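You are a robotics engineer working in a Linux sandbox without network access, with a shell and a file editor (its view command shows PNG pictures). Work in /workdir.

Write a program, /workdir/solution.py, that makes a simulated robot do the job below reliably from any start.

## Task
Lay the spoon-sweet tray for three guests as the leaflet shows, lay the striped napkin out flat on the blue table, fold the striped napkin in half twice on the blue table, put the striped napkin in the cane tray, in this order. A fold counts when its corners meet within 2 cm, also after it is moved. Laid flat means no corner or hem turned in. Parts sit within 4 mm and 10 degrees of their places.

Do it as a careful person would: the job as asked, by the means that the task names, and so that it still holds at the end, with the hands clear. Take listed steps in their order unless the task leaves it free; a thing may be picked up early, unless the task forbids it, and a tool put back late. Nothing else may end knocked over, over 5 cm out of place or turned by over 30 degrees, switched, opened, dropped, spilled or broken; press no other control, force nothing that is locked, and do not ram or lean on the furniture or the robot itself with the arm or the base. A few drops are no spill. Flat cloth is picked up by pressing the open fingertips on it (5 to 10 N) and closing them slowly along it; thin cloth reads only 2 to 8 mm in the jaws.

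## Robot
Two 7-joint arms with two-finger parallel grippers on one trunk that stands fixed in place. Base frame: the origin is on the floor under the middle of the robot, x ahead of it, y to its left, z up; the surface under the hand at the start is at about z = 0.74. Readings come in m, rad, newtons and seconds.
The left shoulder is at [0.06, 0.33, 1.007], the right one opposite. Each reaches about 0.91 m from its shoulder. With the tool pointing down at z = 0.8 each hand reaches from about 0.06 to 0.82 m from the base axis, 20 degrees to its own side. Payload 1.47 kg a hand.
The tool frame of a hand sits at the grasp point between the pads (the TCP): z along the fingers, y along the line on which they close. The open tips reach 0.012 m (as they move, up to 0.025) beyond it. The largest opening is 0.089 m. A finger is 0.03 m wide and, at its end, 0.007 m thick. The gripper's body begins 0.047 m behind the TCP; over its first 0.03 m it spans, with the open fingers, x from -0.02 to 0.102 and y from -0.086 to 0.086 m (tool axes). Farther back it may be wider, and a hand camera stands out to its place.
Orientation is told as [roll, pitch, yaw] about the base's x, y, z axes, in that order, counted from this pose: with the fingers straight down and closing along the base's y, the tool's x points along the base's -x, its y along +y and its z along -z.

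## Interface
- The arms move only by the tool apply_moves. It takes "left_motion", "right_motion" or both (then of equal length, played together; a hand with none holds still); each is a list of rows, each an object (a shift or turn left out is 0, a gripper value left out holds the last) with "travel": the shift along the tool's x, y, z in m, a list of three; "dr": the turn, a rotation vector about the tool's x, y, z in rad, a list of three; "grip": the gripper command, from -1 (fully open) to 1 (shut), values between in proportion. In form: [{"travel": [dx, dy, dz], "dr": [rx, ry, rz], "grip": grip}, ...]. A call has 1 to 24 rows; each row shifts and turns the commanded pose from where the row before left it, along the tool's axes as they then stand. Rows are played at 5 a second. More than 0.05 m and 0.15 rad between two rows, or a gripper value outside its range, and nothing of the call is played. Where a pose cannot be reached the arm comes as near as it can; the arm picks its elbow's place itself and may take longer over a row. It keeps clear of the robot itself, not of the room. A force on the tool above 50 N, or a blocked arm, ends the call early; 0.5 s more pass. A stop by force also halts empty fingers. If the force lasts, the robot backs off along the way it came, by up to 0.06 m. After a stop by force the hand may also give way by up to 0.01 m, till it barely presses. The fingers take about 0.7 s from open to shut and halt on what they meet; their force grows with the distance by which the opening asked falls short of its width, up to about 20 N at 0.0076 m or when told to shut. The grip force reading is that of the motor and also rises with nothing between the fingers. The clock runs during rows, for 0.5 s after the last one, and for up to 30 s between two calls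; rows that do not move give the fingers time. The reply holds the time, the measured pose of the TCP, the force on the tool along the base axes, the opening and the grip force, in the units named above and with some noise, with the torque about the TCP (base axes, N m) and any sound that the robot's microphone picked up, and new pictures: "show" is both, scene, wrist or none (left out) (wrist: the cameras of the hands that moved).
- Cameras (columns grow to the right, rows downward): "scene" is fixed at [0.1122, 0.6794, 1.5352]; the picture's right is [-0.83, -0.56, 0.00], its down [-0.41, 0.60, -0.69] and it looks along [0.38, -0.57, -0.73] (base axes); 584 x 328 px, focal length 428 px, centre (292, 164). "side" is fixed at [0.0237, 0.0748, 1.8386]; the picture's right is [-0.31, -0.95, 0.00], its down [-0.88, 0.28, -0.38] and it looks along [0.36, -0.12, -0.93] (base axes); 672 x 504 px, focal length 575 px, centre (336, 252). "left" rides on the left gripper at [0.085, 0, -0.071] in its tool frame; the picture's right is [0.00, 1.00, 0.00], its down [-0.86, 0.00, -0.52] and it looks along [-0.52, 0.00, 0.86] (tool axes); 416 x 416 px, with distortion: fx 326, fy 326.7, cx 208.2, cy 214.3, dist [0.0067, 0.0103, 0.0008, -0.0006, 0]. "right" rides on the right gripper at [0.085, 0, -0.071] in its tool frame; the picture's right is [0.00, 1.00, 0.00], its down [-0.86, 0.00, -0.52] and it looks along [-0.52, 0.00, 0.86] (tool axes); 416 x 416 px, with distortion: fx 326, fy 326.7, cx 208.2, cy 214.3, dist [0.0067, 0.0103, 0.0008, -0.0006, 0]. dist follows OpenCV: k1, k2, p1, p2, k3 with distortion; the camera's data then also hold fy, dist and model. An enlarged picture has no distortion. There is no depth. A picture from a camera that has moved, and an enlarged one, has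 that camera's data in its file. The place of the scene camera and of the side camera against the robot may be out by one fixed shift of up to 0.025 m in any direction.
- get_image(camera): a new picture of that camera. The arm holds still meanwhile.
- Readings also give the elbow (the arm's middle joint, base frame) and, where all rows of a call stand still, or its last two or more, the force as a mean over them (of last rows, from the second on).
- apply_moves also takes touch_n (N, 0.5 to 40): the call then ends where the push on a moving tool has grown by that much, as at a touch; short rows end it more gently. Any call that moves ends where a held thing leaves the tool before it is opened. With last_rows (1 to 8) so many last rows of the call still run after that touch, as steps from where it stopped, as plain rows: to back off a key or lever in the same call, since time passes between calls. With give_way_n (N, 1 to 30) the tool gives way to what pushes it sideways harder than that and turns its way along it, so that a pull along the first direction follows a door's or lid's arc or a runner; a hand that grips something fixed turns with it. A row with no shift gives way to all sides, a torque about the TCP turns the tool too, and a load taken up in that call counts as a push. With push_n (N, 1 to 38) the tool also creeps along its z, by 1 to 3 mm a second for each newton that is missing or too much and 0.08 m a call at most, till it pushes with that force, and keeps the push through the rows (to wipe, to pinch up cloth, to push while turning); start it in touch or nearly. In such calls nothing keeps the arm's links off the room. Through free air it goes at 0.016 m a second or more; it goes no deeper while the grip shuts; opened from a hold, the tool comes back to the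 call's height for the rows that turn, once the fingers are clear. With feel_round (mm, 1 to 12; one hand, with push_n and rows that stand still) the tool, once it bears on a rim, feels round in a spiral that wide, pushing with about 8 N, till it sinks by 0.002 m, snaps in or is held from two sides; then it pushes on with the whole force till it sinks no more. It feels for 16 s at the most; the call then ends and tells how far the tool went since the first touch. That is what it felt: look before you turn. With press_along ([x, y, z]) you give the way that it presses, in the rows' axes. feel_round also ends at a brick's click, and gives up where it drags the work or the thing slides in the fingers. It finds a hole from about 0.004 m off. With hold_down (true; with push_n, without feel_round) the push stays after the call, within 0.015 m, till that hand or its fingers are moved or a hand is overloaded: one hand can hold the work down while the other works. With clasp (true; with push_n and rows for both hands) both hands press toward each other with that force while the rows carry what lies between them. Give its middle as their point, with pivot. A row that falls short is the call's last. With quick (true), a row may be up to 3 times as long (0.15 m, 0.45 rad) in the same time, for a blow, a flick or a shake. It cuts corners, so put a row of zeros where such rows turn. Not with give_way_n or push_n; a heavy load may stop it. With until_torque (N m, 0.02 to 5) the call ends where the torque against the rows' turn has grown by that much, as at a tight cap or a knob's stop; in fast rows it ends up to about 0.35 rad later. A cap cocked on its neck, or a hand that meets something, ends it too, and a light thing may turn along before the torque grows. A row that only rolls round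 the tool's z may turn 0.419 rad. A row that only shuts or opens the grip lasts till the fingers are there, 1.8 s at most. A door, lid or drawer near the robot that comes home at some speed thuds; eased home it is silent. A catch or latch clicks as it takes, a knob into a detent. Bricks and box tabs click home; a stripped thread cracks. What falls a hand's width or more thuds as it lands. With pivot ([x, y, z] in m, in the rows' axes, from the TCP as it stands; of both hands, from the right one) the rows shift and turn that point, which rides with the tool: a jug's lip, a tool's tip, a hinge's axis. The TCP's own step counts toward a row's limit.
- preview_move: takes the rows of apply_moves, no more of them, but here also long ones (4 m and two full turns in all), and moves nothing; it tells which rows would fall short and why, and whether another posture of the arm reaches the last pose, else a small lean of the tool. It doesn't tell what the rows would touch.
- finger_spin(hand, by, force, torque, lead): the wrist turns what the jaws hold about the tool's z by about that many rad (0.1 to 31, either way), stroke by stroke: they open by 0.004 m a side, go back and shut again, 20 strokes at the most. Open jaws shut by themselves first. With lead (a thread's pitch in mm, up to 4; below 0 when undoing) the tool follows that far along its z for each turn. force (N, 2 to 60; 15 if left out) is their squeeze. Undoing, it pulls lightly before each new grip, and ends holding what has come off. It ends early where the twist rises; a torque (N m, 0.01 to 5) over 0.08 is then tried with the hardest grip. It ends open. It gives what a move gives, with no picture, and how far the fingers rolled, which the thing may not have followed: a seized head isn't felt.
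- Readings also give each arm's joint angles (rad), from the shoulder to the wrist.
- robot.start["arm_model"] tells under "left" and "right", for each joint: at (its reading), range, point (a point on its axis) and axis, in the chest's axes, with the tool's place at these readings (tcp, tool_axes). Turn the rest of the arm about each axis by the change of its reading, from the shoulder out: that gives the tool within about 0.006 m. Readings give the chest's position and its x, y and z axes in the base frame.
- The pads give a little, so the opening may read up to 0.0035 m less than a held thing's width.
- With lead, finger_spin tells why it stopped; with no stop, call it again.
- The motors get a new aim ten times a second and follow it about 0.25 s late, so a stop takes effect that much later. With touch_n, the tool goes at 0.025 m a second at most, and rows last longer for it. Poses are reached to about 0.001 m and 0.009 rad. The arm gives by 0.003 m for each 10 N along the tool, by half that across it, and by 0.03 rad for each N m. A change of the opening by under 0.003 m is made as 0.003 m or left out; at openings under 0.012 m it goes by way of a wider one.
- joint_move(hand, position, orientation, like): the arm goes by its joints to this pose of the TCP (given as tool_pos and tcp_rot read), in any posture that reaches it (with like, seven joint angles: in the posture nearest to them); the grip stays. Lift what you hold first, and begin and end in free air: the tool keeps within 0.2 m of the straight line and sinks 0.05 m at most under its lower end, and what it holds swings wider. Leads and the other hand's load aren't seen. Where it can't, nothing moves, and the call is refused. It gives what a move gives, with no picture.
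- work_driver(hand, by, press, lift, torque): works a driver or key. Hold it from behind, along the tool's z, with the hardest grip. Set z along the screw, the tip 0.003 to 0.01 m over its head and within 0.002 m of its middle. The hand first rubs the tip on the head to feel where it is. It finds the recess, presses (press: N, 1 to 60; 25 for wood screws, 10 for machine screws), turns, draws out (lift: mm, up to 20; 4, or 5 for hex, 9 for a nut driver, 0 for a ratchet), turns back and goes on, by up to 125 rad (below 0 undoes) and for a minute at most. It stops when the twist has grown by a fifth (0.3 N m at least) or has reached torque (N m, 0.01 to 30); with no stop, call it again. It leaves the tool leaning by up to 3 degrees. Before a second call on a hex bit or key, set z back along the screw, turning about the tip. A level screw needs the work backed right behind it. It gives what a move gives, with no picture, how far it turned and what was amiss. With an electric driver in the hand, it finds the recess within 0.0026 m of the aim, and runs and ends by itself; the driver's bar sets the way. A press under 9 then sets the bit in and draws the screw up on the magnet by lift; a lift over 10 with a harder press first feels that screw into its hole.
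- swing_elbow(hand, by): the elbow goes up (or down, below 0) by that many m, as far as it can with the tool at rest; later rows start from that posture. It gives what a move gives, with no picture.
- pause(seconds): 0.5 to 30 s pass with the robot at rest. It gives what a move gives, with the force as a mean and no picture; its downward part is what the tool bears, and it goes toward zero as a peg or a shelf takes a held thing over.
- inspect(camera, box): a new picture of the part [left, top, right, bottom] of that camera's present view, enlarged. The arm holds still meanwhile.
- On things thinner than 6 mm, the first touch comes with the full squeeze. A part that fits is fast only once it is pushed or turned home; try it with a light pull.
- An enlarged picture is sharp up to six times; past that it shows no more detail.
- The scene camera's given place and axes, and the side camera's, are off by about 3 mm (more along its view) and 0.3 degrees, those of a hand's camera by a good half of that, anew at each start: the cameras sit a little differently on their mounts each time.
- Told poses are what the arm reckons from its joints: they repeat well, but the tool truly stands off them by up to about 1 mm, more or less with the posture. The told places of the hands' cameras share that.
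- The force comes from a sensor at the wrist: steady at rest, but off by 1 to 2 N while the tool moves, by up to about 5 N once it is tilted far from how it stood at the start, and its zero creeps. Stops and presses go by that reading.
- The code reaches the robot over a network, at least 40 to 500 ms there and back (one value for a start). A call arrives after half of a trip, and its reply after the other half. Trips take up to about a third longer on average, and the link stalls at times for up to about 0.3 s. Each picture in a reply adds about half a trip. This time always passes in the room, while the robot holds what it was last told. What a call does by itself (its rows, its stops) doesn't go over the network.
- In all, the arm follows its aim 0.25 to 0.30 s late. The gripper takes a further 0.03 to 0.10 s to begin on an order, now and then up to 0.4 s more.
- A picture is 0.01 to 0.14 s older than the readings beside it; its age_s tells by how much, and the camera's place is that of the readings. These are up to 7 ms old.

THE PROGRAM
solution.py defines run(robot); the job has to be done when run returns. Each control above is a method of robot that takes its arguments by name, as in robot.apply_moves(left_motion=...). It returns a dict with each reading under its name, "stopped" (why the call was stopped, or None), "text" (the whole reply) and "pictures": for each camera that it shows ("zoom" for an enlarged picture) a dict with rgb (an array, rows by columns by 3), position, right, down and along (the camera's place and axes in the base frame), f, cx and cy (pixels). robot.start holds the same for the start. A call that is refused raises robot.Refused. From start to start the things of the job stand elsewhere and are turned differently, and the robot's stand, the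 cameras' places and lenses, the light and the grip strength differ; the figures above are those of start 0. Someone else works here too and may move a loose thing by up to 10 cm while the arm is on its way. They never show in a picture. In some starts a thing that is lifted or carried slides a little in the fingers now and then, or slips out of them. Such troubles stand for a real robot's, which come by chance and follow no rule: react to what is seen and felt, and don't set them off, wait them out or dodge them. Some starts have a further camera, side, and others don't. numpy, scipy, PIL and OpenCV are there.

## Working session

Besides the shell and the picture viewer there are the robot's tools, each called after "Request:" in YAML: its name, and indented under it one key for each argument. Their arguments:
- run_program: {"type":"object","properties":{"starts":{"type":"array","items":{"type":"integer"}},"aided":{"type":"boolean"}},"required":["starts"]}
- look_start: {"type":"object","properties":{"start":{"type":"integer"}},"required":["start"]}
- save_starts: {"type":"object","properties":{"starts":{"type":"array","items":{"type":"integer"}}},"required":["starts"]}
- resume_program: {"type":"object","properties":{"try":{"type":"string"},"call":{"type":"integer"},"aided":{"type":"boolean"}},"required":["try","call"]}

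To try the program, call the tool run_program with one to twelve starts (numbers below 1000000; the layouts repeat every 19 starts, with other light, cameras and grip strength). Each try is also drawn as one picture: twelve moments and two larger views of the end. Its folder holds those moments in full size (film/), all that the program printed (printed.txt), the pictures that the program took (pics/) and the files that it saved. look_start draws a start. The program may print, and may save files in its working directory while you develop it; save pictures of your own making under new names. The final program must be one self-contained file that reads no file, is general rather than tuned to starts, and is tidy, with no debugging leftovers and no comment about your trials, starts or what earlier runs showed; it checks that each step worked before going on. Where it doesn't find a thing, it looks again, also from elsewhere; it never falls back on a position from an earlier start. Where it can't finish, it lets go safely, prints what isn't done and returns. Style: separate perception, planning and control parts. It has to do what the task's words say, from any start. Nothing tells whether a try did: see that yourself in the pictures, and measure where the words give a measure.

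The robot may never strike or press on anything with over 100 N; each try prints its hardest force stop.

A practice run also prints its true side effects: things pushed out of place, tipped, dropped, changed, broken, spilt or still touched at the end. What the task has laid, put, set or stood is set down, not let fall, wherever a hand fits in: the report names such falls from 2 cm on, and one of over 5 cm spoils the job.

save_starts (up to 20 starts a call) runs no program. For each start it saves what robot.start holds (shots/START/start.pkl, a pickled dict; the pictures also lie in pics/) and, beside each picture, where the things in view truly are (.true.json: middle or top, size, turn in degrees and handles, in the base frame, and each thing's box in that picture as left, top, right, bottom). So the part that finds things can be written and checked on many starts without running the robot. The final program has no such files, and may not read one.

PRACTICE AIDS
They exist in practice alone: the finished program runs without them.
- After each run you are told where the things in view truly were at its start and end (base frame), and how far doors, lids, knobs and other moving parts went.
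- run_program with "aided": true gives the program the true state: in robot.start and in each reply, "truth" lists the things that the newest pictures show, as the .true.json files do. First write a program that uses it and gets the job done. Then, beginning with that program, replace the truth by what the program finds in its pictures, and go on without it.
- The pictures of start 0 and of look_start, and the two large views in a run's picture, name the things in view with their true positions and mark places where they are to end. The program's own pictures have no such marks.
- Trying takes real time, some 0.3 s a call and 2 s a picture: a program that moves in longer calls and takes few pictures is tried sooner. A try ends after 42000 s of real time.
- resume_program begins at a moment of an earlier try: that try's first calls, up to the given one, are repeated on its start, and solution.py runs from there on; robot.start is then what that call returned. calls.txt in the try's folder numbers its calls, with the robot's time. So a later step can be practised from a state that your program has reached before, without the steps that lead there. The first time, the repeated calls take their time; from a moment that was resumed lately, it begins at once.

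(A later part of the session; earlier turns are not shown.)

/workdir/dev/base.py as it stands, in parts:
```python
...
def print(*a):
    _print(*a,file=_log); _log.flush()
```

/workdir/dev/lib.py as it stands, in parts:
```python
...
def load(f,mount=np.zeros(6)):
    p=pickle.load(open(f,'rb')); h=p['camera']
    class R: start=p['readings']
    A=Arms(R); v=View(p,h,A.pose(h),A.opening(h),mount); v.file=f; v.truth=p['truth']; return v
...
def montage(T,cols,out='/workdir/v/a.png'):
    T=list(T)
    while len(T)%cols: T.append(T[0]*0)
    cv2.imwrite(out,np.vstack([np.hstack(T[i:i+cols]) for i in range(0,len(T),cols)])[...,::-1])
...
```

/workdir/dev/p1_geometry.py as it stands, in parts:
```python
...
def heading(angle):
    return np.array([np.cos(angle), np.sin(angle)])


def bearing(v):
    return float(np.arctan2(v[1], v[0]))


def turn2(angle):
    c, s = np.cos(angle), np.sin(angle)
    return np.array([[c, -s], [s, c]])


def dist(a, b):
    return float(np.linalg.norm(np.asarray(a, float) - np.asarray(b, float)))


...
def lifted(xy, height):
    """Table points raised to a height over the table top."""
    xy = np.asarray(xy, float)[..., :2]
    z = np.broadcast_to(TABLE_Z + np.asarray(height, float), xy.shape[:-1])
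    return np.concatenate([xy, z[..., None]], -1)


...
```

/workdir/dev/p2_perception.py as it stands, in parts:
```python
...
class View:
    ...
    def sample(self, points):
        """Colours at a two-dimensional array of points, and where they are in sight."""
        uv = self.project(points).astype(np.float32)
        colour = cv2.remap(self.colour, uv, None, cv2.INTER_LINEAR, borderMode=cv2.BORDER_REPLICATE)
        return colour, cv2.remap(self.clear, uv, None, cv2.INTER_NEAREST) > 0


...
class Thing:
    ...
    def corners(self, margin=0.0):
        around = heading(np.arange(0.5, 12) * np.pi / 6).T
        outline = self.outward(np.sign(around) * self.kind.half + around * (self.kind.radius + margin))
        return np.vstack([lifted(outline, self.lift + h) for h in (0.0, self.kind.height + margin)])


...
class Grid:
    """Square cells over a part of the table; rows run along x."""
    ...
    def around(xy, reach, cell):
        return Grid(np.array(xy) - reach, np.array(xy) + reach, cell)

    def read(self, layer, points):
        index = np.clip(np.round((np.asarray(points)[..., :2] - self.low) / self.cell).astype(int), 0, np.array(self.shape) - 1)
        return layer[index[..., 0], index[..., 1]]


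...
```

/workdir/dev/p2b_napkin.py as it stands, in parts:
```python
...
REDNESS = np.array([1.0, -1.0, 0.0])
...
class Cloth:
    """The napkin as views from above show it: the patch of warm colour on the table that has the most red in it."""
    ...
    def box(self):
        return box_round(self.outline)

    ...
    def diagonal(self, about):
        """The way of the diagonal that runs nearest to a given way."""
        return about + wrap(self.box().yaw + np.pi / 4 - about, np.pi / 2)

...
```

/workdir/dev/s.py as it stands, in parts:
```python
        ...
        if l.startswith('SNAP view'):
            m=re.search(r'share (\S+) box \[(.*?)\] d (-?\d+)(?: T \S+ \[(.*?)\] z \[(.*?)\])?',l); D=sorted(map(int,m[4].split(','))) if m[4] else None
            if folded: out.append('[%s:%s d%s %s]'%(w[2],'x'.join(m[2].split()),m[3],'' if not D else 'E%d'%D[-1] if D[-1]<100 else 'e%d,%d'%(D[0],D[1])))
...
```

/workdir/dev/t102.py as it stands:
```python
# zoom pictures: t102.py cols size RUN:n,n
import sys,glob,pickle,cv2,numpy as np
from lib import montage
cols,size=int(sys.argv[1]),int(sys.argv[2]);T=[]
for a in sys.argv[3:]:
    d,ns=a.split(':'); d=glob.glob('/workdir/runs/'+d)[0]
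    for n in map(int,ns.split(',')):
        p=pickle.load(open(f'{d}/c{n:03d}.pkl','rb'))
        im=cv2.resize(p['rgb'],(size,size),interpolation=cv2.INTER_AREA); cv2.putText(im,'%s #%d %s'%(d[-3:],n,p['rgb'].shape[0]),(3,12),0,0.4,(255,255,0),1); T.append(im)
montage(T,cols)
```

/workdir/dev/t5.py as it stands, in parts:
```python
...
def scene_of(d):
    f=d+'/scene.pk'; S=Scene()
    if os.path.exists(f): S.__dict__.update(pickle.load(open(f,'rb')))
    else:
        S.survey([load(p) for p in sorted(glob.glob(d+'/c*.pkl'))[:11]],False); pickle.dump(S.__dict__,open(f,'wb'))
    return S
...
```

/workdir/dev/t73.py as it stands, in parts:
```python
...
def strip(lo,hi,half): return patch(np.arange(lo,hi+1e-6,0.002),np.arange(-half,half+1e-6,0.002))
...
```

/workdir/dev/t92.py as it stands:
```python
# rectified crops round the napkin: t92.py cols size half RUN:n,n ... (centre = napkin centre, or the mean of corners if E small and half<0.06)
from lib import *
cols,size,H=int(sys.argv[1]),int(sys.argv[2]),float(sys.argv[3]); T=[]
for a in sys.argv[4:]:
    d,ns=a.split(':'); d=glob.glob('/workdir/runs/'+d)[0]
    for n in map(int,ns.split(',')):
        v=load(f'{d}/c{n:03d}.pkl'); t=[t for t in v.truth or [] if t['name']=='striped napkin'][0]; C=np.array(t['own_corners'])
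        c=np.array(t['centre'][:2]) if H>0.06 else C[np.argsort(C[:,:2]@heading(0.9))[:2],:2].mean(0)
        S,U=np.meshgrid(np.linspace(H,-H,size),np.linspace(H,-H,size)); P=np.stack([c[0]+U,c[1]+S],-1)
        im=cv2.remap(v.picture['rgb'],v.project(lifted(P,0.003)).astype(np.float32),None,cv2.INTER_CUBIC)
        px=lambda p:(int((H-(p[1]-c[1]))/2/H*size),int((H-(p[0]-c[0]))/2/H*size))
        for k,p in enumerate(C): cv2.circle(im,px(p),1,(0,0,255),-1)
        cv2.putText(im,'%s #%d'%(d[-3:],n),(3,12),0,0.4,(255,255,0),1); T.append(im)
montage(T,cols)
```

View /workdir/v/a.png

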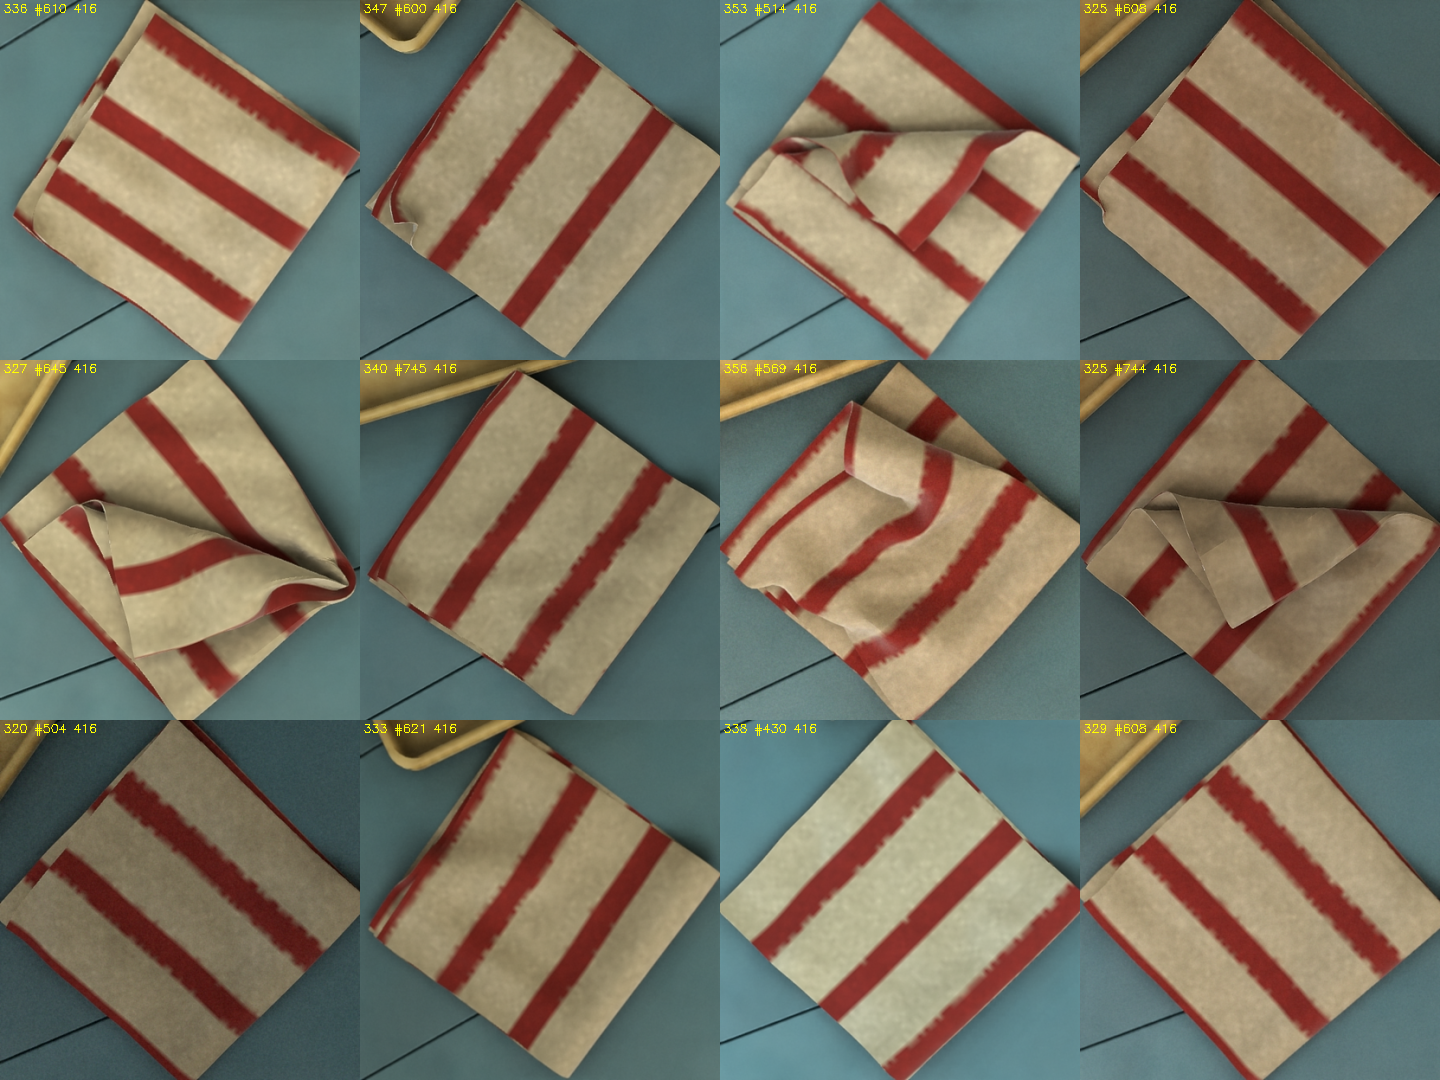

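```bash
cd /workdir/dev; grep -n "return Handle(far" old/v48/p3b_napkin.py; grep -n "free = length" old/v48/p3b_napkin.py; OMP_NUM_THREADS=1 python3 t102.py 5 280 '074*336:611' '074*347:601' '074*353:515' '074*325:609' '074*327:646' '074*340:746' '074*356:570' '074*325:745' '074*320:505' '074*333:622' '074*338:431' '074*329:609' '074*327:528' '074*347:433' '074*356:724'; cp ../v/a.png ../v/b.png; grep -h -E "SNAP (shut1|stowed)" ../runs/074*/log.txt | cut -c1-120
```

```text
112:    return Handle(far - turn2(inward) @ (length, 0.028), inward, 0.026, 0.026)
506:    free = length / 2 - handle.bite - 0.0015
SNAP shut1 497 -200  150   18|-192  152   20|  28    1   17|  16    0   18 E273 w2.0
SNAP shut1 601   27    2   13|   5    0   12|-200  153   18|-198  151   14 E273 w2.3
SNAP shut1 737 -201  150   18|  14    1   11|  16    1   18|-203  150   19 E265 w2.0
SNAP stowed 783 (array([0.0311, 0.0676]), array([-0.0113, -0.003 ]))
SNAP shut1 520   24    1   21|  14    1   18|-204  153   24|-198  149   21 E274 w2.0
SNAP shut1 638 -204  154   20|-198  148   23|  18    1   20|  17    2   20 E269 w2.0
SNAP shut1 600 -200  156   21|-191  156   16|  27    1   15|  22    1   14 E275 w2.0
SNAP stowed 650 (array([0.0656, 0.0316]), array([-0.0039,  0.0029]))
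SNAP shut1 614   21    1   15|-197  147   20|-202  150   20|  18    1   18 E268 w2.1
SNAP shut1 603   24    1   11|   8    1   13|-201  151   19|-200  151   18 E271 w2.3
SNAP stowed 638 (array([0.0556, 0.0673]), array([0.0104, 0.0047]))
SNAP shut1 423 -202  153   19|  23    2   14|  27    1   14|-199  149   20 E275 w2.4
SNAP shut1 738   18    1   10|-196  146   17|-204  153   18|  24    2   14 E273 w2.4
SNAP stowed 772 (array([0.0677, 0.0519]), array([-0.002 ,  0.0175]))
SNAP shut1 425   27    1   15|  15    0   16|-203  153   20|-201  152   18 E275 w2.0
SNAP shut1 593   19    2   14|-195  154   16|-202  151   20|   7    1   12 E267 w2.4
SNAP stowed 627 (array([0.0524, 0.0681]), array([-0.0197, -0.0032]))
SNAP shut1 507   17    2   14|  23    2    3|-202  154   17|-199  150   20 E271 w2.0
SNAP shut1 562   17    1   18|-197  146   22|-201  150   23|  28    1   14 E273 w2.3
SNAP shut1 716 -190  154   12|-182  158   16|  26    1   19|  19    0   11 E265 w2.1
SNAP stowed 751 (array([0.056 , 0.0671]), array([0.0105, 0.0055]))
```

View /workdir/v/b.png

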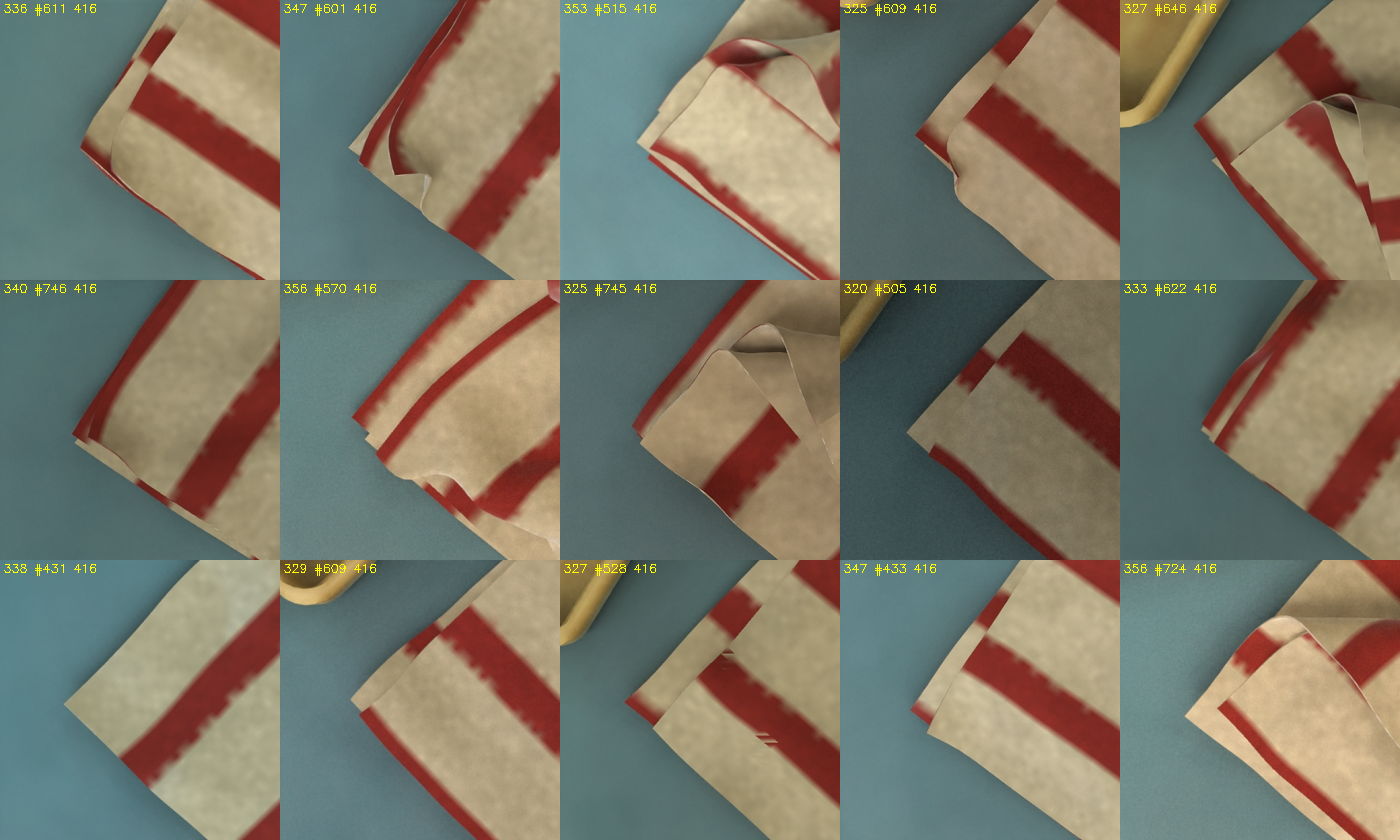

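```bash
cd /workdir/dev; OMP_NUM_THREADS=1 python3 t91.py '072*' 2>&1 | cut -c1-120 > /tmp/t91_072.txt; A=$(python3 - <<'E'
import re
cur=None;first=False;o=[];prev=''
import sys
for l in open('/tmp/t91_072.txt'):
    if re.match(r'\d{3}$',l.strip()) and not l.startswith(' '): cur=l.strip();first=True
    elif 'E' in l and first: o.append("072*%s:%s"%(cur,l.split()[0]));first=False; print(cur,prev.rstrip(),'->',l.rstrip(),file=sys.stderr)
    prev=l
print(' '.join(o))
E
); set -f; OMP_NUM_THREADS=1 python3 t92.py 6 230 0.105 $A '074*325:783' '074*356:751' '074*329:650' '074*340:772' '074*336:638' '074*347:627'; set +f; grep -E "SNAP shut1" ../runs/072*/log.txt | cut -c18-130
```

```text
311/log.txt:SNAP shut1 705 -203  151   30|-197  154   28|  27    1   26|  13    1   27 E274 w2.1
312/log.txt:SNAP shut1 433   17   -2   29|  -8   -8   19|-202  152   26|-195  157   27 E268 w1.9
312/log.txt:SNAP shut1 581 -202  154   28|-188  152   22|  19    2   26|  17    1   29 E269 w1.9
316/log.txt:SNAP shut1 429 -202  150   28|  22    1   27|  21    1   26|-199  147   30 E268 w2.4
321/log.txt:SNAP shut1 449   29   -0   23|   1    0   19|-202  151   30|-196  147   29 E276 w2.5
322/log.txt:SNAP shut1 555   25    0   26|   6    1   16|-198  150   30|-195  151   25 E269 w2.4
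324/log.txt:SNAP shut1 506 -201  152   26|  17    2   27|  16    1   28|-196  151   27 E265 w2.4
326/log.txt:SNAP shut1 615   14   -1   30|  -4    3   13|-204  153   26|-195  150   28 E267 w2.5
328/log.txt:SNAP shut1 517 -185  151   24|  32    1   24|  28    2   -2|-190  143   29 E264 w2.9
334/log.txt:SNAP shut1 531   17    8   30|  18    1   26|-202  150   30|-199  149   28 E266 w2.3311    700    2  -5   1|   -1  -7   7|   -6  -6   4|    4  -5   2| ->    711    0   0   1|   -3  -1   6|  -18   0  10|   -6   1  14| E20
312    428    2  -8   1|   -1  -7   9|   -9  -9 -16|   -0  -6 -16| ->    439    0   0   1|   -2   2   9|  -36  -9  20|  -15   5  19| E41
312    576    2  -2   4|  -10  -8  11|    5  -7   8|    2  -4  -3| ->    587    0   0   4|   -8  -5   7|  -11  -3   6|  -16  -0   9| E17
316    424    6  -5   1|    2  -3   1|   -2  -3  -1|   -1  -6 -13| ->    435    0   0   1|   -5   2   1|  -12   3   2|  -11   2   6| E12
321    444    6  -8   1|   -1  -9   2|  -17 -16  -2|   -3  -2 -15| ->    455    0   0   1|   -6  -1   2|  -23  -7   6|    1  -2   8| E25
322    550    4  -5   1|    2  -9   3|   -5  -4 -17|  -14  -9 -26| ->    561    0   0   1|   -2  -4   3|   -5   0   7|  -22 -11  16| E29
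324    501   -2  -3   1|   -6  -2   3|   -3  -3   0|    2  -2  -8| ->    512    0   0   1|   -6  -1   1|  -18   2   6|  -17   4  10| E19
326    610    6  -8   2|   -4  -6   5|  -14 -12  -1|    3  -2  -4| ->    621    0   0   1|  -10   3   5|  -40 -15   4|   -0  -1   9| E43
328    512    3  -8   1|    4 -13  10|   -0 -20   0|  -12  -1 -14| ->    522    0   0   1|    2  -7   8|    3 -15   8|    6  -2  10| E17
334    526    5  -5   1|    2  -6   2|   -2  -2  -7|   -7  -9 -22| ->    537    0   0   1|   -2  -1   2|  -11  -0   2|  -12  -2  15| E19
```

View /workdir/v/a.png

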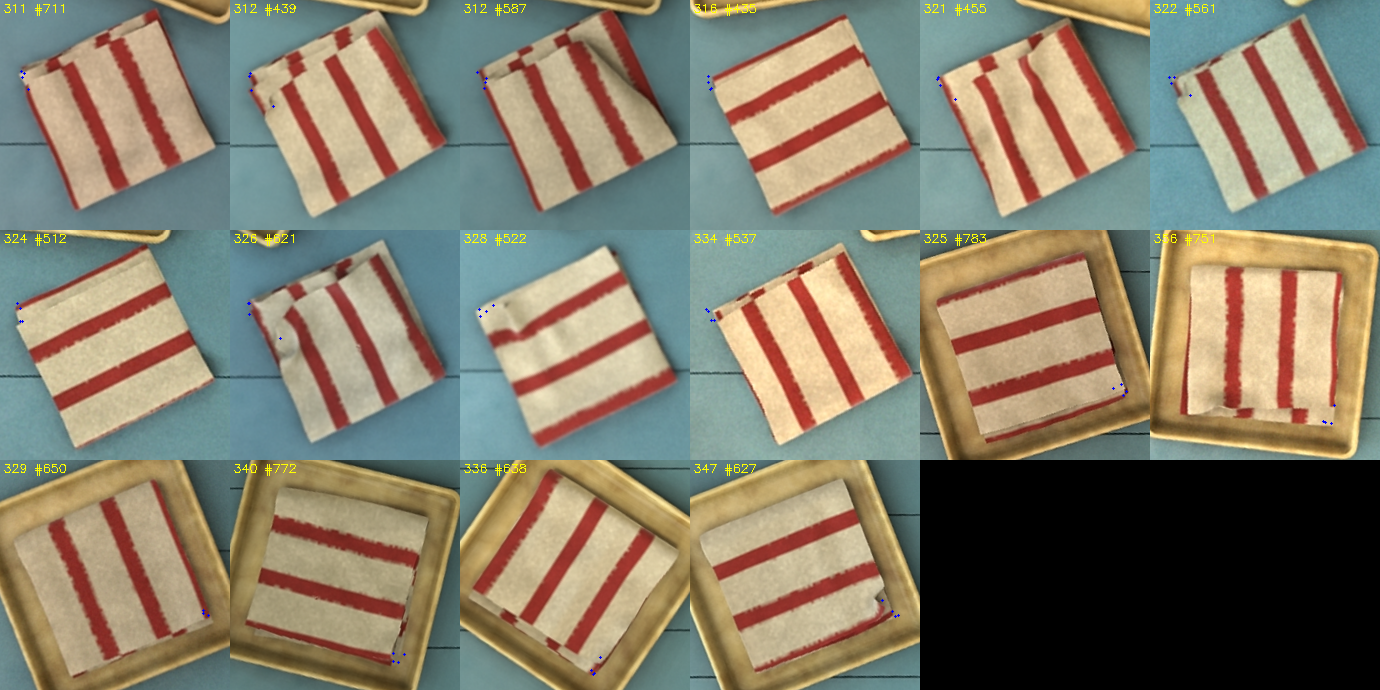

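```bash
cd /workdir/dev; sed -n '/^class View/,/^def sight_edges/p' p2_perception.py | head -120; sed -n '/^class Grid/,/^class /p' p1_geometry.py p2_perception.py | head -40; cat t5.py | head -30; sed -n '/def picture/,/^$/p;/def look/,/^$/p' p4_control.py; cat debug.py
```

```text
class View:
    """A hand camera's picture in log colours, with the table's colour as zero.
    `tint` stands in for that colour where the picture shows too little of the table."""

    def __init__(self, picture, hand, tool, opening, mount, tint=TABLE_TINT):
        self.picture, self.hand, self.tool = picture, hand, tool
        self.remount(mount)
        rgb = np.log(picture["rgb"].astype(np.float32) + 8)
        self.clear = np.ones(rgb.shape[:2], np.uint8)
        for side in (-1, 1):
            self.hide(tool.p + finger_corners(opening, side) @ tool.R.T)
        teal = rgb[..., 1] - rgb[..., 0]
        blue = (teal > 0.08) & (rgb[..., 2] - rgb[..., 0] > -0.08) & (self.clear > 0)
        if blue.sum() > 2000:
            table = np.median(rgb[blue & (teal > np.percentile(teal[blue], 75) - 0.08)], 0)
        else:
            table = np.median(rgb[..., 1]) + tint
        self.colour, self.tint = (rgb - table).astype(np.float32), table - table[1]

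    def remount(self, mount):
        """Corrects the told camera place by a shift and a turn in the camera's own axes."""
        told = np.array([self.picture[axis] for axis in ("right", "down", "along")]).T
        self.eye = np.array(self.picture["position"]) + told @ mount[:3]
        self.axes = told @ rotation(mount[3:])

    def project(self, points):
        """Pixel columns and rows of points; far outside the picture for points behind the camera."""
        p = self.picture
        local = (np.asarray(points, float) - self.eye) @ self.axes
        depth = np.maximum(local[..., 2], 1e-3)
        x, y = local[..., 0] / depth, local[..., 1] / depth
        k1, k2, p1, p2, _ = p.get("dist", np.zeros(5))
        r2 = np.minimum(x * x + y * y, 1.5)
        gain = 1 + k1 * r2 + k2 * r2 * r2
        x, y = x * gain + 2 * p1 * x * y + p2 * (r2 + 2 * x * x), y * gain + p1 * (r2 + 2 * y * y) + 2 * p2 * x * y
        uv = np.stack([p["cx"] + p["f"] * x, p["cy"] + p.get("fy", p["f"]) * y], -1) - 0.5
        return np.where(local[..., 2:] > 1e-3, np.clip(uv, -5000, 5000), -5000)

    def hide(self, corners):
        """Marks the part of the picture that a body with these corners covers."""
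        corners = corners[(corners - self.eye) @ self.axes[:, 2] > 0.01]
        if len(corners) > 2:
            cv2.fillConvexPoly(self.clear, cv2.convexHull(self.project(corners).round().astype(np.int32)), 0)

    def without(self, things):
        """The same view with all that these things cover hidden."""
        view = copy.copy(self)
        view.clear = self.clear.copy()
        for thing in things:
            view.hide(thing.corners(0.002))
        return view

    def sees(self, points):
        """The share of these points that is in sight."""
        return self.sample(np.reshape(points, (1, -1, 3)))[1].mean()

    def sample(self, points):
        """Colours at a two-dimensional array of points, and where they are in sight."""
        uv = self.project(points).astype(np.float32)
        colour = cv2.remap(self.colour, uv, None, cv2.INTER_LINEAR, borderMode=cv2.BORDER_REPLICATE)
        return colour, cv2.remap(self.clear, uv, None, cv2.INTER_NEAREST) > 0


def finger_corners(opening, side):
    tip = tip_length(opening)
    return np.array([[x, side * (opening / 2 + y), tip - z] for x in (-0.017, 0.017)
                     for y, z in ((-0.001, -0.002), (0.009, -0.002), (-0.001, 0.045), (0.03, 0.045))])


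@dataclass
class Edge:
    """A level edge of a thing, in the thing's frame. `contrast` weighs the colours so that they rise outward.
    An edge that tops a `wall` is sharp only where that wall faces away from the camera."""
    points: np.ndarray
    normals: np.ndarray
    contrast: np.ndarray
    height: float
    wall: bool = False


def rings(circles, contrast, height, count=32):
    normals = heading(np.arange(count) * 2 * np.pi / count).T
    return Edge(np.vstack([np.array([x, y]) + r * normals for x, y, r in circles]),
                np.tile(normals, (len(circles), 1)), np.array(contrast), height)


def frames(centres, half, contrast, height, spacing, wall=False):
    points, normals = [], []
    for centre, axis, side in itertools.product(centres, (0, 1), (-1, 1)):
        normal = side * np.eye(2)[axis]
        count = max(2, round(2 * half[1 - axis] / spacing))
        for along in np.linspace(-1, 1, count + 2)[1:-1] * half[1 - axis]:
            points.append(np.array(centre) + normal * half[axis] + np.eye(2)[1 - axis] * along)
            normals.append(normal)
    return Edge(np.array(points), np.array(normals), np.array(contrast), height, wall)


def lines(stretches, contrast, height):
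    """An edge of straight stretches, each with its middle, its normal and half of its length."""
    points = [np.add(middle, turn2(np.pi / 2) @ normal * along) for middle, normal, half in stretches
              for along in np.linspace(-half, half, 8)]
    return Edge(np.array(points), np.repeat([normal for _, normal, _ in stretches], 8, 0), np.array(contrast), height)


@dataclass(eq=False)
class Kind:
    """What one kind of thing looks like, and the room it takes: a box with rounded corners."""
    name: str
    half: tuple
    radius: float
    height: float
    warmth: tuple = (0.0, 0.0)
    least_match: float = 0.5
    period: float = 0.0
    edges: list = field(default_factory=list)


@dataclass(eq=False)
class Thing:
    kind: Kind
class Grid:
    """Square cells over a part of the table; rows run along x."""

    def __init__(self, low, high, cell):
        self.low, self.cell = np.array(low, float), cell
        self.shape = tuple(np.ceil((np.array(high) - low) / cell).astype(int))
        self.xy = self.low + np.moveaxis(np.indices(self.shape), 0, -1) * cell

    @staticmethod
    def around(xy, reach, cell):
        return Grid(np.array(xy) - reach, np.array(xy) + reach, cell)

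    def read(self, layer, points):
        index = np.clip(np.round((np.asarray(points)[..., :2] - self.low) / self.cell).astype(int), 0, np.array(self.shape) - 1)
        return layer[index[..., 0], index[..., 1]]


def edge_field(views, grid, edge, lift):
    """The direction of an edge's colour step at each cell, as the mean over the views that see the cell."""
    total, count = np.zeros(grid.shape + (2,), np.float32), np.zeros(grid.shape, np.float32)
    for view in views:
        colour, seen = view.sample(lifted(grid.xy, lift + edge.height))
        shade = (colour @ edge.contrast).astype(np.float32)
        step = np.stack([cv2.Sobel(shade, -1, 0, 1), cv2.Sobel(shade, -1, 1, 0)], -1) / 4
        seen = cv2.erode(seen.astype(np.uint8), None)
        total += step * (seen / np.sqrt((step ** 2).sum(-1) + 0.12 ** 2))[..., None]
        count += seen
    return total / np.maximum(count, 1)[..., None]


def colour_field(views, grid, height, test):
    """At each cell, the share of the views seeing it in which its colour passes a test."""
    total, count = np.zeros(grid.shape, np.float32), np.zeros(grid.shape, np.float32)
    for view in views:
        colour, seen = view.sample(lifted(grid.xy, height))
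        total += seen * test(colour)
        count += seen
    return total / np.maximum(count, 1)


# offline: Cloth on SNAP pictures: t5.py cols size run:names
import sys,re,time; sys.path.insert(0,'/workdir/dev')
from lib import *
def scene_of(d):
    f=d+'/scene.pk'; S=Scene()
    if os.path.exists(f): S.__dict__.update(pickle.load(open(f,'rb')))
    else:
        S.survey([load(p) for p in sorted(glob.glob(d+'/c*.pkl'))[:11]],False); pickle.dump(S.__dict__,open(f,'wb'))
    return S
def draw(v,c,truth,label,size,marks=()):
    g=Grid.around(c.centre if c.found else c.grid.xy.mean((0,1)),0.19,0.19*2/size)
    o=cv2.remap(v.picture['rgb'],v.project(lifted(g.xy,0.001)).astype(np.float32),None,cv2.INTER_LINEAR)[size-1::-1,size-1::-1].copy()
    def px(p): q=size-1-(np.array(p[:2])-g.low)/g.cell; return (int(round(q[1])),int(round(q[0])))
    if c.found:
        for t in c.tips(): cv2.line(o,px(t.xy),px(t.xy+0.012*t.outward),(255,255,255),1); cv2.putText(o,'%.1f %.2f'%(t.turn,t.likeness),px(t.xy+0.02*t.outward+[0,0.03]),0,0.36,(255,255,255),1)
        label+=' s%.2f%s'%(c.share,'' if c.whole else ' CUT')
    if truth:
        for i,p in enumerate(truth['own_corners']): cv2.circle(o,px(p),3,(255,255,0),1); cv2.putText(o,'%d'%i,px(np.add(p[:2],[-0.012,0])),0,0.36,(255,255,0),1)
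        label+=' T%.2f'%truth['lies_open']
    for P in marks: cv2.polylines(o,[np.array([px(p) for p in P])],False,(0,255,0),1)
    cv2.putText(o,label,(3,13),0,0.4,(255,255,255),1)
    return o
if __name__=='__main__':
    cols,size=int(sys.argv[1]),int(sys.argv[2]); T=[]
    for a in sys.argv[3:]:
        pat,names=a.split(':')
        for d in sorted(glob.glob(f'/workdir/runs/{pat}'),key=lambda s:int(s.split('start')[-1])):
            S=scene_of(d); S.basket=None if 0 else S.basket
            for nm,n in [l.split()[1:3] for l in open(d+'/log.txt') if l.startswith('SNAP') and re.fullmatch(names,l.split()[1])]:
                v=load(f'{d}/c{int(n):03d}.pkl'); t=[t for t in v.truth if t['name']=='striped napkin'][0]
    def picture(self, hand):
        return self.robot.get_image(camera=hand)["pictures"][hand]

    def look(self, hand):
        arms = self.arms
        view = View(arms.picture(hand), hand, arms.pose(hand), arms.opening(hand), self.mounts[hand], self.tints[hand])
        self.tints[hand] = view.tint
        return view


# ---- debug wrapper (not in the final program)
import pickle as _pk, time as _time, builtins as _bi, traceback as _tb
_log = open('log.txt', 'w'); _T0 = _time.time()
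def note(*a):
    if a and a[0] == 'HANG':
        if OPT.get('watch'):
            r = a[1]; A = Arms(r); A.readings = r.last; m = (A.pose('left').p + A.pose('right').p) / 2 - [0, 0, 0.14]; p = _SPY[0].start0
            d = m - p['position']; u = p['cx'] + p['f'] * (d @ p['right']) / (d @ p['along']); v = p['cy'] + p['f'] * (d @ p['down']) / (d @ p['along'])
            try: r.inspect(camera='scene', box=[int(max(u - 85, 0)), int(max(v - 85, 0)), int(min(u + 85, 584)), int(min(v + 85, 328))]); note('SNAP hang', r.n)
            except Exception as e: note(e)
        return
    if a and a[0] == 'CLOTH':
        c = a[1]; t = [t for t in _SPY[0].truth or [] if t['name'] == 'striped napkin']; C = np.array(t[0]['own_corners']) if t else None
        return note('SNAP view', a[2], 'share %.2f' % c.share, 'box', np.round(2000 * np.sort(c.box().kind.half)).astype(int), 'd', round(1000 * c.flaw().depth),
                    *(['T', t[0]['lies_open'], [round(dist(C[i], C[j]) * 1000) for i, j in ((0, 1), (1, 2), (2, 3), (3, 0), (0, 2), (1, 3))], 'z', np.round((C[:, 2] - .74) * 1000).astype(int)] if t else []))
    with np.printoptions(precision=4, suppress=True, linewidth=200):
        _bi.print(*[round(x, 4) if isinstance(x, float) else x for x in a], file=_log); _log.flush()
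Pose.__repr__ = lambda s: 'P(%.4f %.4f h%.4f y%.2f l%.2f,%.2f)' % (s.p[0], s.p[1], s.p[2]-TABLE_Z, s.yaw, *s.lean)
class Spy:
    def __init__(s, robot):
        s._r = robot; s.start = robot.start; s.Refused = robot.Refused; s.n = 0; s.last = robot.start; s.truth = robot.start.get('truth'); s.tag = ''; s.start0 = robot.start.get('pictures', {}).get('scene')
    def __getattr__(s, name):
        f = getattr(s._r, name)
        def call(**kw):
            rep = f(**kw); s.n += 1
            import sys
            fr = sys._getframe(1); chain = []
            while fr and len(chain) < 9: chain.append(fr.f_code.co_name); fr = fr.f_back
            chain = [c for c in chain if c not in ('play', 'follow', 'go', 'picture', 'run', '_run', '<module>', '_run_code', '_run_module_as_main','<listcomp>','<genexpr>')][:3]
            if 'time_s' in rep:
                s.last = rep; A = Arms(s); A.readings = rep
                hs = [h for h in HANDS if h + '_motion' in kw or kw.get('hand') == h] or (list(HANDS) if name == 'pause' else [])
                ex = [l[:30]+'..'+l[-80:] if 'reach' in l else l[:75] for l in rep['text'].split('\n') if not l.startswith(('time_s','left_','right_','chest','left joints','right joints','stops so'))]
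                ex = ['touch' if 'force on the tool changed' in e else e for e in ex]
                note('  #%d t%.0f/%.0f %s' % (s.n, rep['time_s'], _time.time()-_T0, '<'.join(chain)), *['%s %r F%s w%.4f g%.0f' % (h[0].upper(), A.pose(h), str(rep[h+'_ft_force']).replace(' ',''), rep[h+'_width'], rep[h+'_grip_force']) for h in hs], *ex)
            for k, p in rep.get('pictures', {}).items():
                s.truth = rep.get('truth')
                _pk.dump(dict(p, truth=rep.get('truth'), camera=kw.get('camera'), box=kw.get('box'), readings={a: b for a, b in s.last.items() if a.startswith(('left_', 'right_', 'time'))}, chain=chain), open('c%03d.pkl' % s.n, 'wb'))
                nap = [t for t in rep.get('truth') or [] if t['name'] == 'striped napkin']
                note('  #%d pic %s %s' % (s.n, kw.get('camera'), '<'.join(chain)), *([str(nap[0]['own_corners']).replace(' ',''), nap[0]['lies_open']] if nap and s.tag == 'cloth' else []))
            return rep
        return call
_refresh = Scene.refresh
def _spy_refresh(self, view, thing, held=(), **kw):
    masked = view.without([o for o in (*self.upright(), *held) if o is not thing]); before = (thing.xy, thing.yaw)
    r = _refresh(self, view, thing, held, **kw)
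    n = _SPY[0].n; _pk.dump(dict(n=n, kind=thing.kind.name, before=before, after=(thing.xy, thing.yaw), lift=thing.lift, clear=np.packbits(masked.clear), eye=view.eye, axes=view.axes, ok=r), open('f%03d_%s.pk' % (n, thing.kind.name[-4:]), 'wb'))
    return r
Scene.refresh = _spy_refresh
_align = Scene.align_tray
def _spy_align(self, view, landmark, *held):
    masked = view.without([*self.upright(), *held]); b = self.tray.xy; r = _align(self, view, landmark, *held); n = _SPY[0].n
    _pk.dump(dict(n=n, kind=landmark.kind.name, radius=landmark.kind.radius, before=(landmark.xy, landmark.yaw), after=(landmark.xy + self.tray.xy - b, landmark.yaw), lift=0, clear=np.packbits(masked.clear), eye=view.eye, axes=view.axes, ok=r), open('f%03d_align.pk' % n, 'wb'))
    return r
Scene.align_tray = _spy_align
_SPY = []
_run = run
def run(robot):
    try:
        _SPY.append(Spy(robot)); return _run(_SPY[0])
    except Exception:
        note(_tb.format_exc()); raise

Tip.__repr__ = lambda s: 'Tip(%.3f %.3f t%.1f l%.2f)' % (*s.xy, s.turn, s.likeness)
Line.__repr__ = lambda s: 'Line(%.3f %.3f y%.2f s%.3f h%.3f)' % (*s.middle, s.yaw, s.span, s.height)
def ticket():
    import os
    for i in range(100):
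        try: os.close(os.open('/workdir/dev/tickets/%d' % i, os.O_CREAT | os.O_EXCL)); return i
        except FileExistsError: pass
def save(name, *things):
    _pk.dump(things, open(name, 'wb'))
```

```bash
cd /workdir/dev; grep -v "^  #" ../runs/074_start336/log.txt | grep -i -m3 -E "mount|calib"; sed -n '/#609 pic/,/#616/p' ../runs/074_start336/log.txt | cut -c1-170; grep -n "WARMTH\b.*=\|def is_table" -A1 p2_perception.py | head; sed -n '/^def viewing_pose/,/^def /p' p3_planning.py; sed -n '/^def box_round/,/^def /p' p2_perception.py
```

```text
mount left [ 0.1597 -0.073  -1.5652 -0.825  -0.1441 -0.1121] 0.976
mount right [-0.7443  1.5108 -0.3962 -2.5596 -0.4366  0.0365] 0.9725
  #609 pic right look<view<_timed_view [[0.402,-0.421,0.756],[0.39,-0.427,0.759],[0.401,-0.417,0.741],[0.4,-0.418,0.742]] 0.26
SNAP view 609 share 0.27 box [142 143] d 3 T 0.26 [14, 23, 2, 14, 16, 22] z [16 19  1  2]
  #610 pic right zoom_at<_zv<fold_and_stow [[0.402,-0.421,0.756],[0.39,-0.427,0.759],[0.401,-0.417,0.741],[0.4,-0.418,0.742]] 0.26
SNAP zoom 610 twice [ 0.3676 -0.5047] [-1.1052725473875968, 3.607116432997093]
  #611 pic right zoom_at<_zv<fold_and_stow [[0.402,-0.421,0.756],[0.39,-0.427,0.759],[0.401,-0.417,0.741],[0.4,-0.418,0.742]] 0.26
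SNAP zoom 611 corner [ 0.3908 -0.4367] [-1.1052725473875968, 3.607116432997093]
OVERHANG -0.2428 [ 0.182 -0.545] [ 0.4006 -0.4083] 2.3534
TURN right 2.3534 0.013
  #612 t1370/4209 travel<come_over<slide R P(0.3667 -0.5031 h0.0849 y0.10 l0.01,-0.01) F[-0.5,0.7,1.0] w0.0696 g0
  #613 t1371/4211 travel<come_over<slide R P(0.3680 -0.5031 h0.0748 y0.00 l0.00,0.00) F[-0.7,0.8,0.8] w0.0696 g0
  #614 pic right look<come_over<slide [[0.402,-0.421,0.756],[0.39,-0.427,0.759],[0.401,-0.417,0.741],[0.4,-0.418,0.742]] 0.26
  #615 t1373/4213 come_over<slide<push_out R P(0.3674 -0.5056 h0.0419 y-0.00 l0.00,0.00) F[-0.7,0.8,1.1] w0.0696 g0
  #616 t1375/4227 touch_down<slide<push_out R P(0.3678 -0.5055 h0.0208 y-0.00 l0.00,0.00) F[-0.9,1.0,2.5] w0.0699 g1 touch
8:WARMTH = np.array([1.0, 0.0, -1.0])
9-TABLE_TINT = np.array([-0.27, 0.0, 0.03])
--
294:    warm = ndimage.binary_dilation(colour_field(views, grid, 0.022, lambda colour: colour @ WARMTH > 0.5) > 0.3, iterations=3)
295-    streaks = streak_field(views, grid, 0.022 + CORK_TOP * (gap < 0)) * (table.gap(grid.xy) < -0.005) * ((gap < -0.008) | ~warm)
--
390:def is_table(colour):
391-    return (np.abs(colour @ WARMTH) < 0.22) & (np.abs(colour @ [-0.5, 1.0, -0.5]) < 0.12)
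def box_round(points):
    """The smallest rectangle round points of the table."""
    centre, size, angle = cv2.minAreaRect(points.astype(np.float32))
    return Thing(Kind("box", np.array(size) / 2, 0.0, 0.0), np.array(centre), np.radians(angle))


def is_table(colour):
```

```bash
cd /workdir/dev; cat > t103.py <<'E'
# top-face test on twice-folded zooms
import re
from lib import *
from t5 import scene_of
def mount_of(d):
    l=[l for l in open(d+'/log.txt') if l.startswith('mount right')]
    return np.array([float(x) for x in re.search(r'\[(.*?)\]',l[-1]).group(1).split()])/1000 if l else np.zeros(6)
CASES=[('074',336,609,1),('074',347,599,1),('074',325,607,1),('074',353,513,1),('074',356,568,1),('074',340,744,1),('074',320,503,1),('074',333,620,1),('074',338,429,1),('074',329,607,1),('074',327,526,1),('074',347,431,1),
 ('072',322,561,0),('072',312,439,0),('072',321,455,0),('072',326,621,0),('072',328,522,0),('072',312,587,0),('072',311,711,0),('072',324,512,0),('072',334,537,0),('072',316,435,0)]
def case(r,s,n,z):
    d=f'/workdir/runs/{r}_start{s}'; m=mount_of(d); v=load(f'{d}/c{n:03d}.pkl',m); t=[t for t in v.truth if t['name']=='striped napkin'][0]; C=np.array(t['own_corners'])
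    S=scene_of(d); S2=copy.copy(S); S2.solids=lambda:[]
    c=Cloth([v],Grid.around(t['centre'][:2],0.125,0.001),S2)
    return c,load(f'{d}/c{n+z:03d}.pkl',m),c.diagonal(bearing(c.centre-C.mean(0)[:2])),C
if __name__=='__main__':
    T=[]
    for k in CASES:
        c,v,inward,C=case(*k); b=c.box(); o=b.corners()[:,:2]; o=o[(o@heading(inward)).argmin()]
        u=np.arange(-0.005,0.145,0.0005); P=o+np.stack(np.meshgrid(u,u,indexing='ij'),-1)@turn2(inward-np.pi/4).T
        col,seen=v.sample(lifted(P,0.005)); red=col@REDNESS; ins=c.grid.read(c.inside,P)>0.002
        lo,hi=np.percentile(red[ins],(35,92)); r=(red-lo)/(hi-lo); g=col[...,1]; beige=ins&~ndimage.binary_dilation(r>0.3,iterations=3)
        sh=g-np.median(g[beige]); im=np.clip(128+300*sh,0,255)[...,None].repeat(3,-1).astype(np.uint8); im[~beige]=(90,40,40); im[r>0.5]=(200,40,40); im[~ins]=(30,60,90)
        for p in C: cv2.circle(im,tuple((((p[:2]-o)@turn2(inward-np.pi/4)+0.005)/0.0005).astype(int)[::-1].tolist()),2,(0,255,0),-1)
        cv2.putText(im,'%d E%.0f %.2f %.2f'%(k[1],1000*max(dist(a,b) for a in C for b in C),lo,hi),(90,290),0,0.45,(255,255,0),1); T.append(cv2.resize(im,(240,240),interpolation=cv2.INTER_AREA))
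    montage(T,6)
E
time OMP_NUM_THREADS=1 python3 t103.py | tail -3
```

```text
real	0m1.819s
user	0m1.540s
sys	0m0.152s
```

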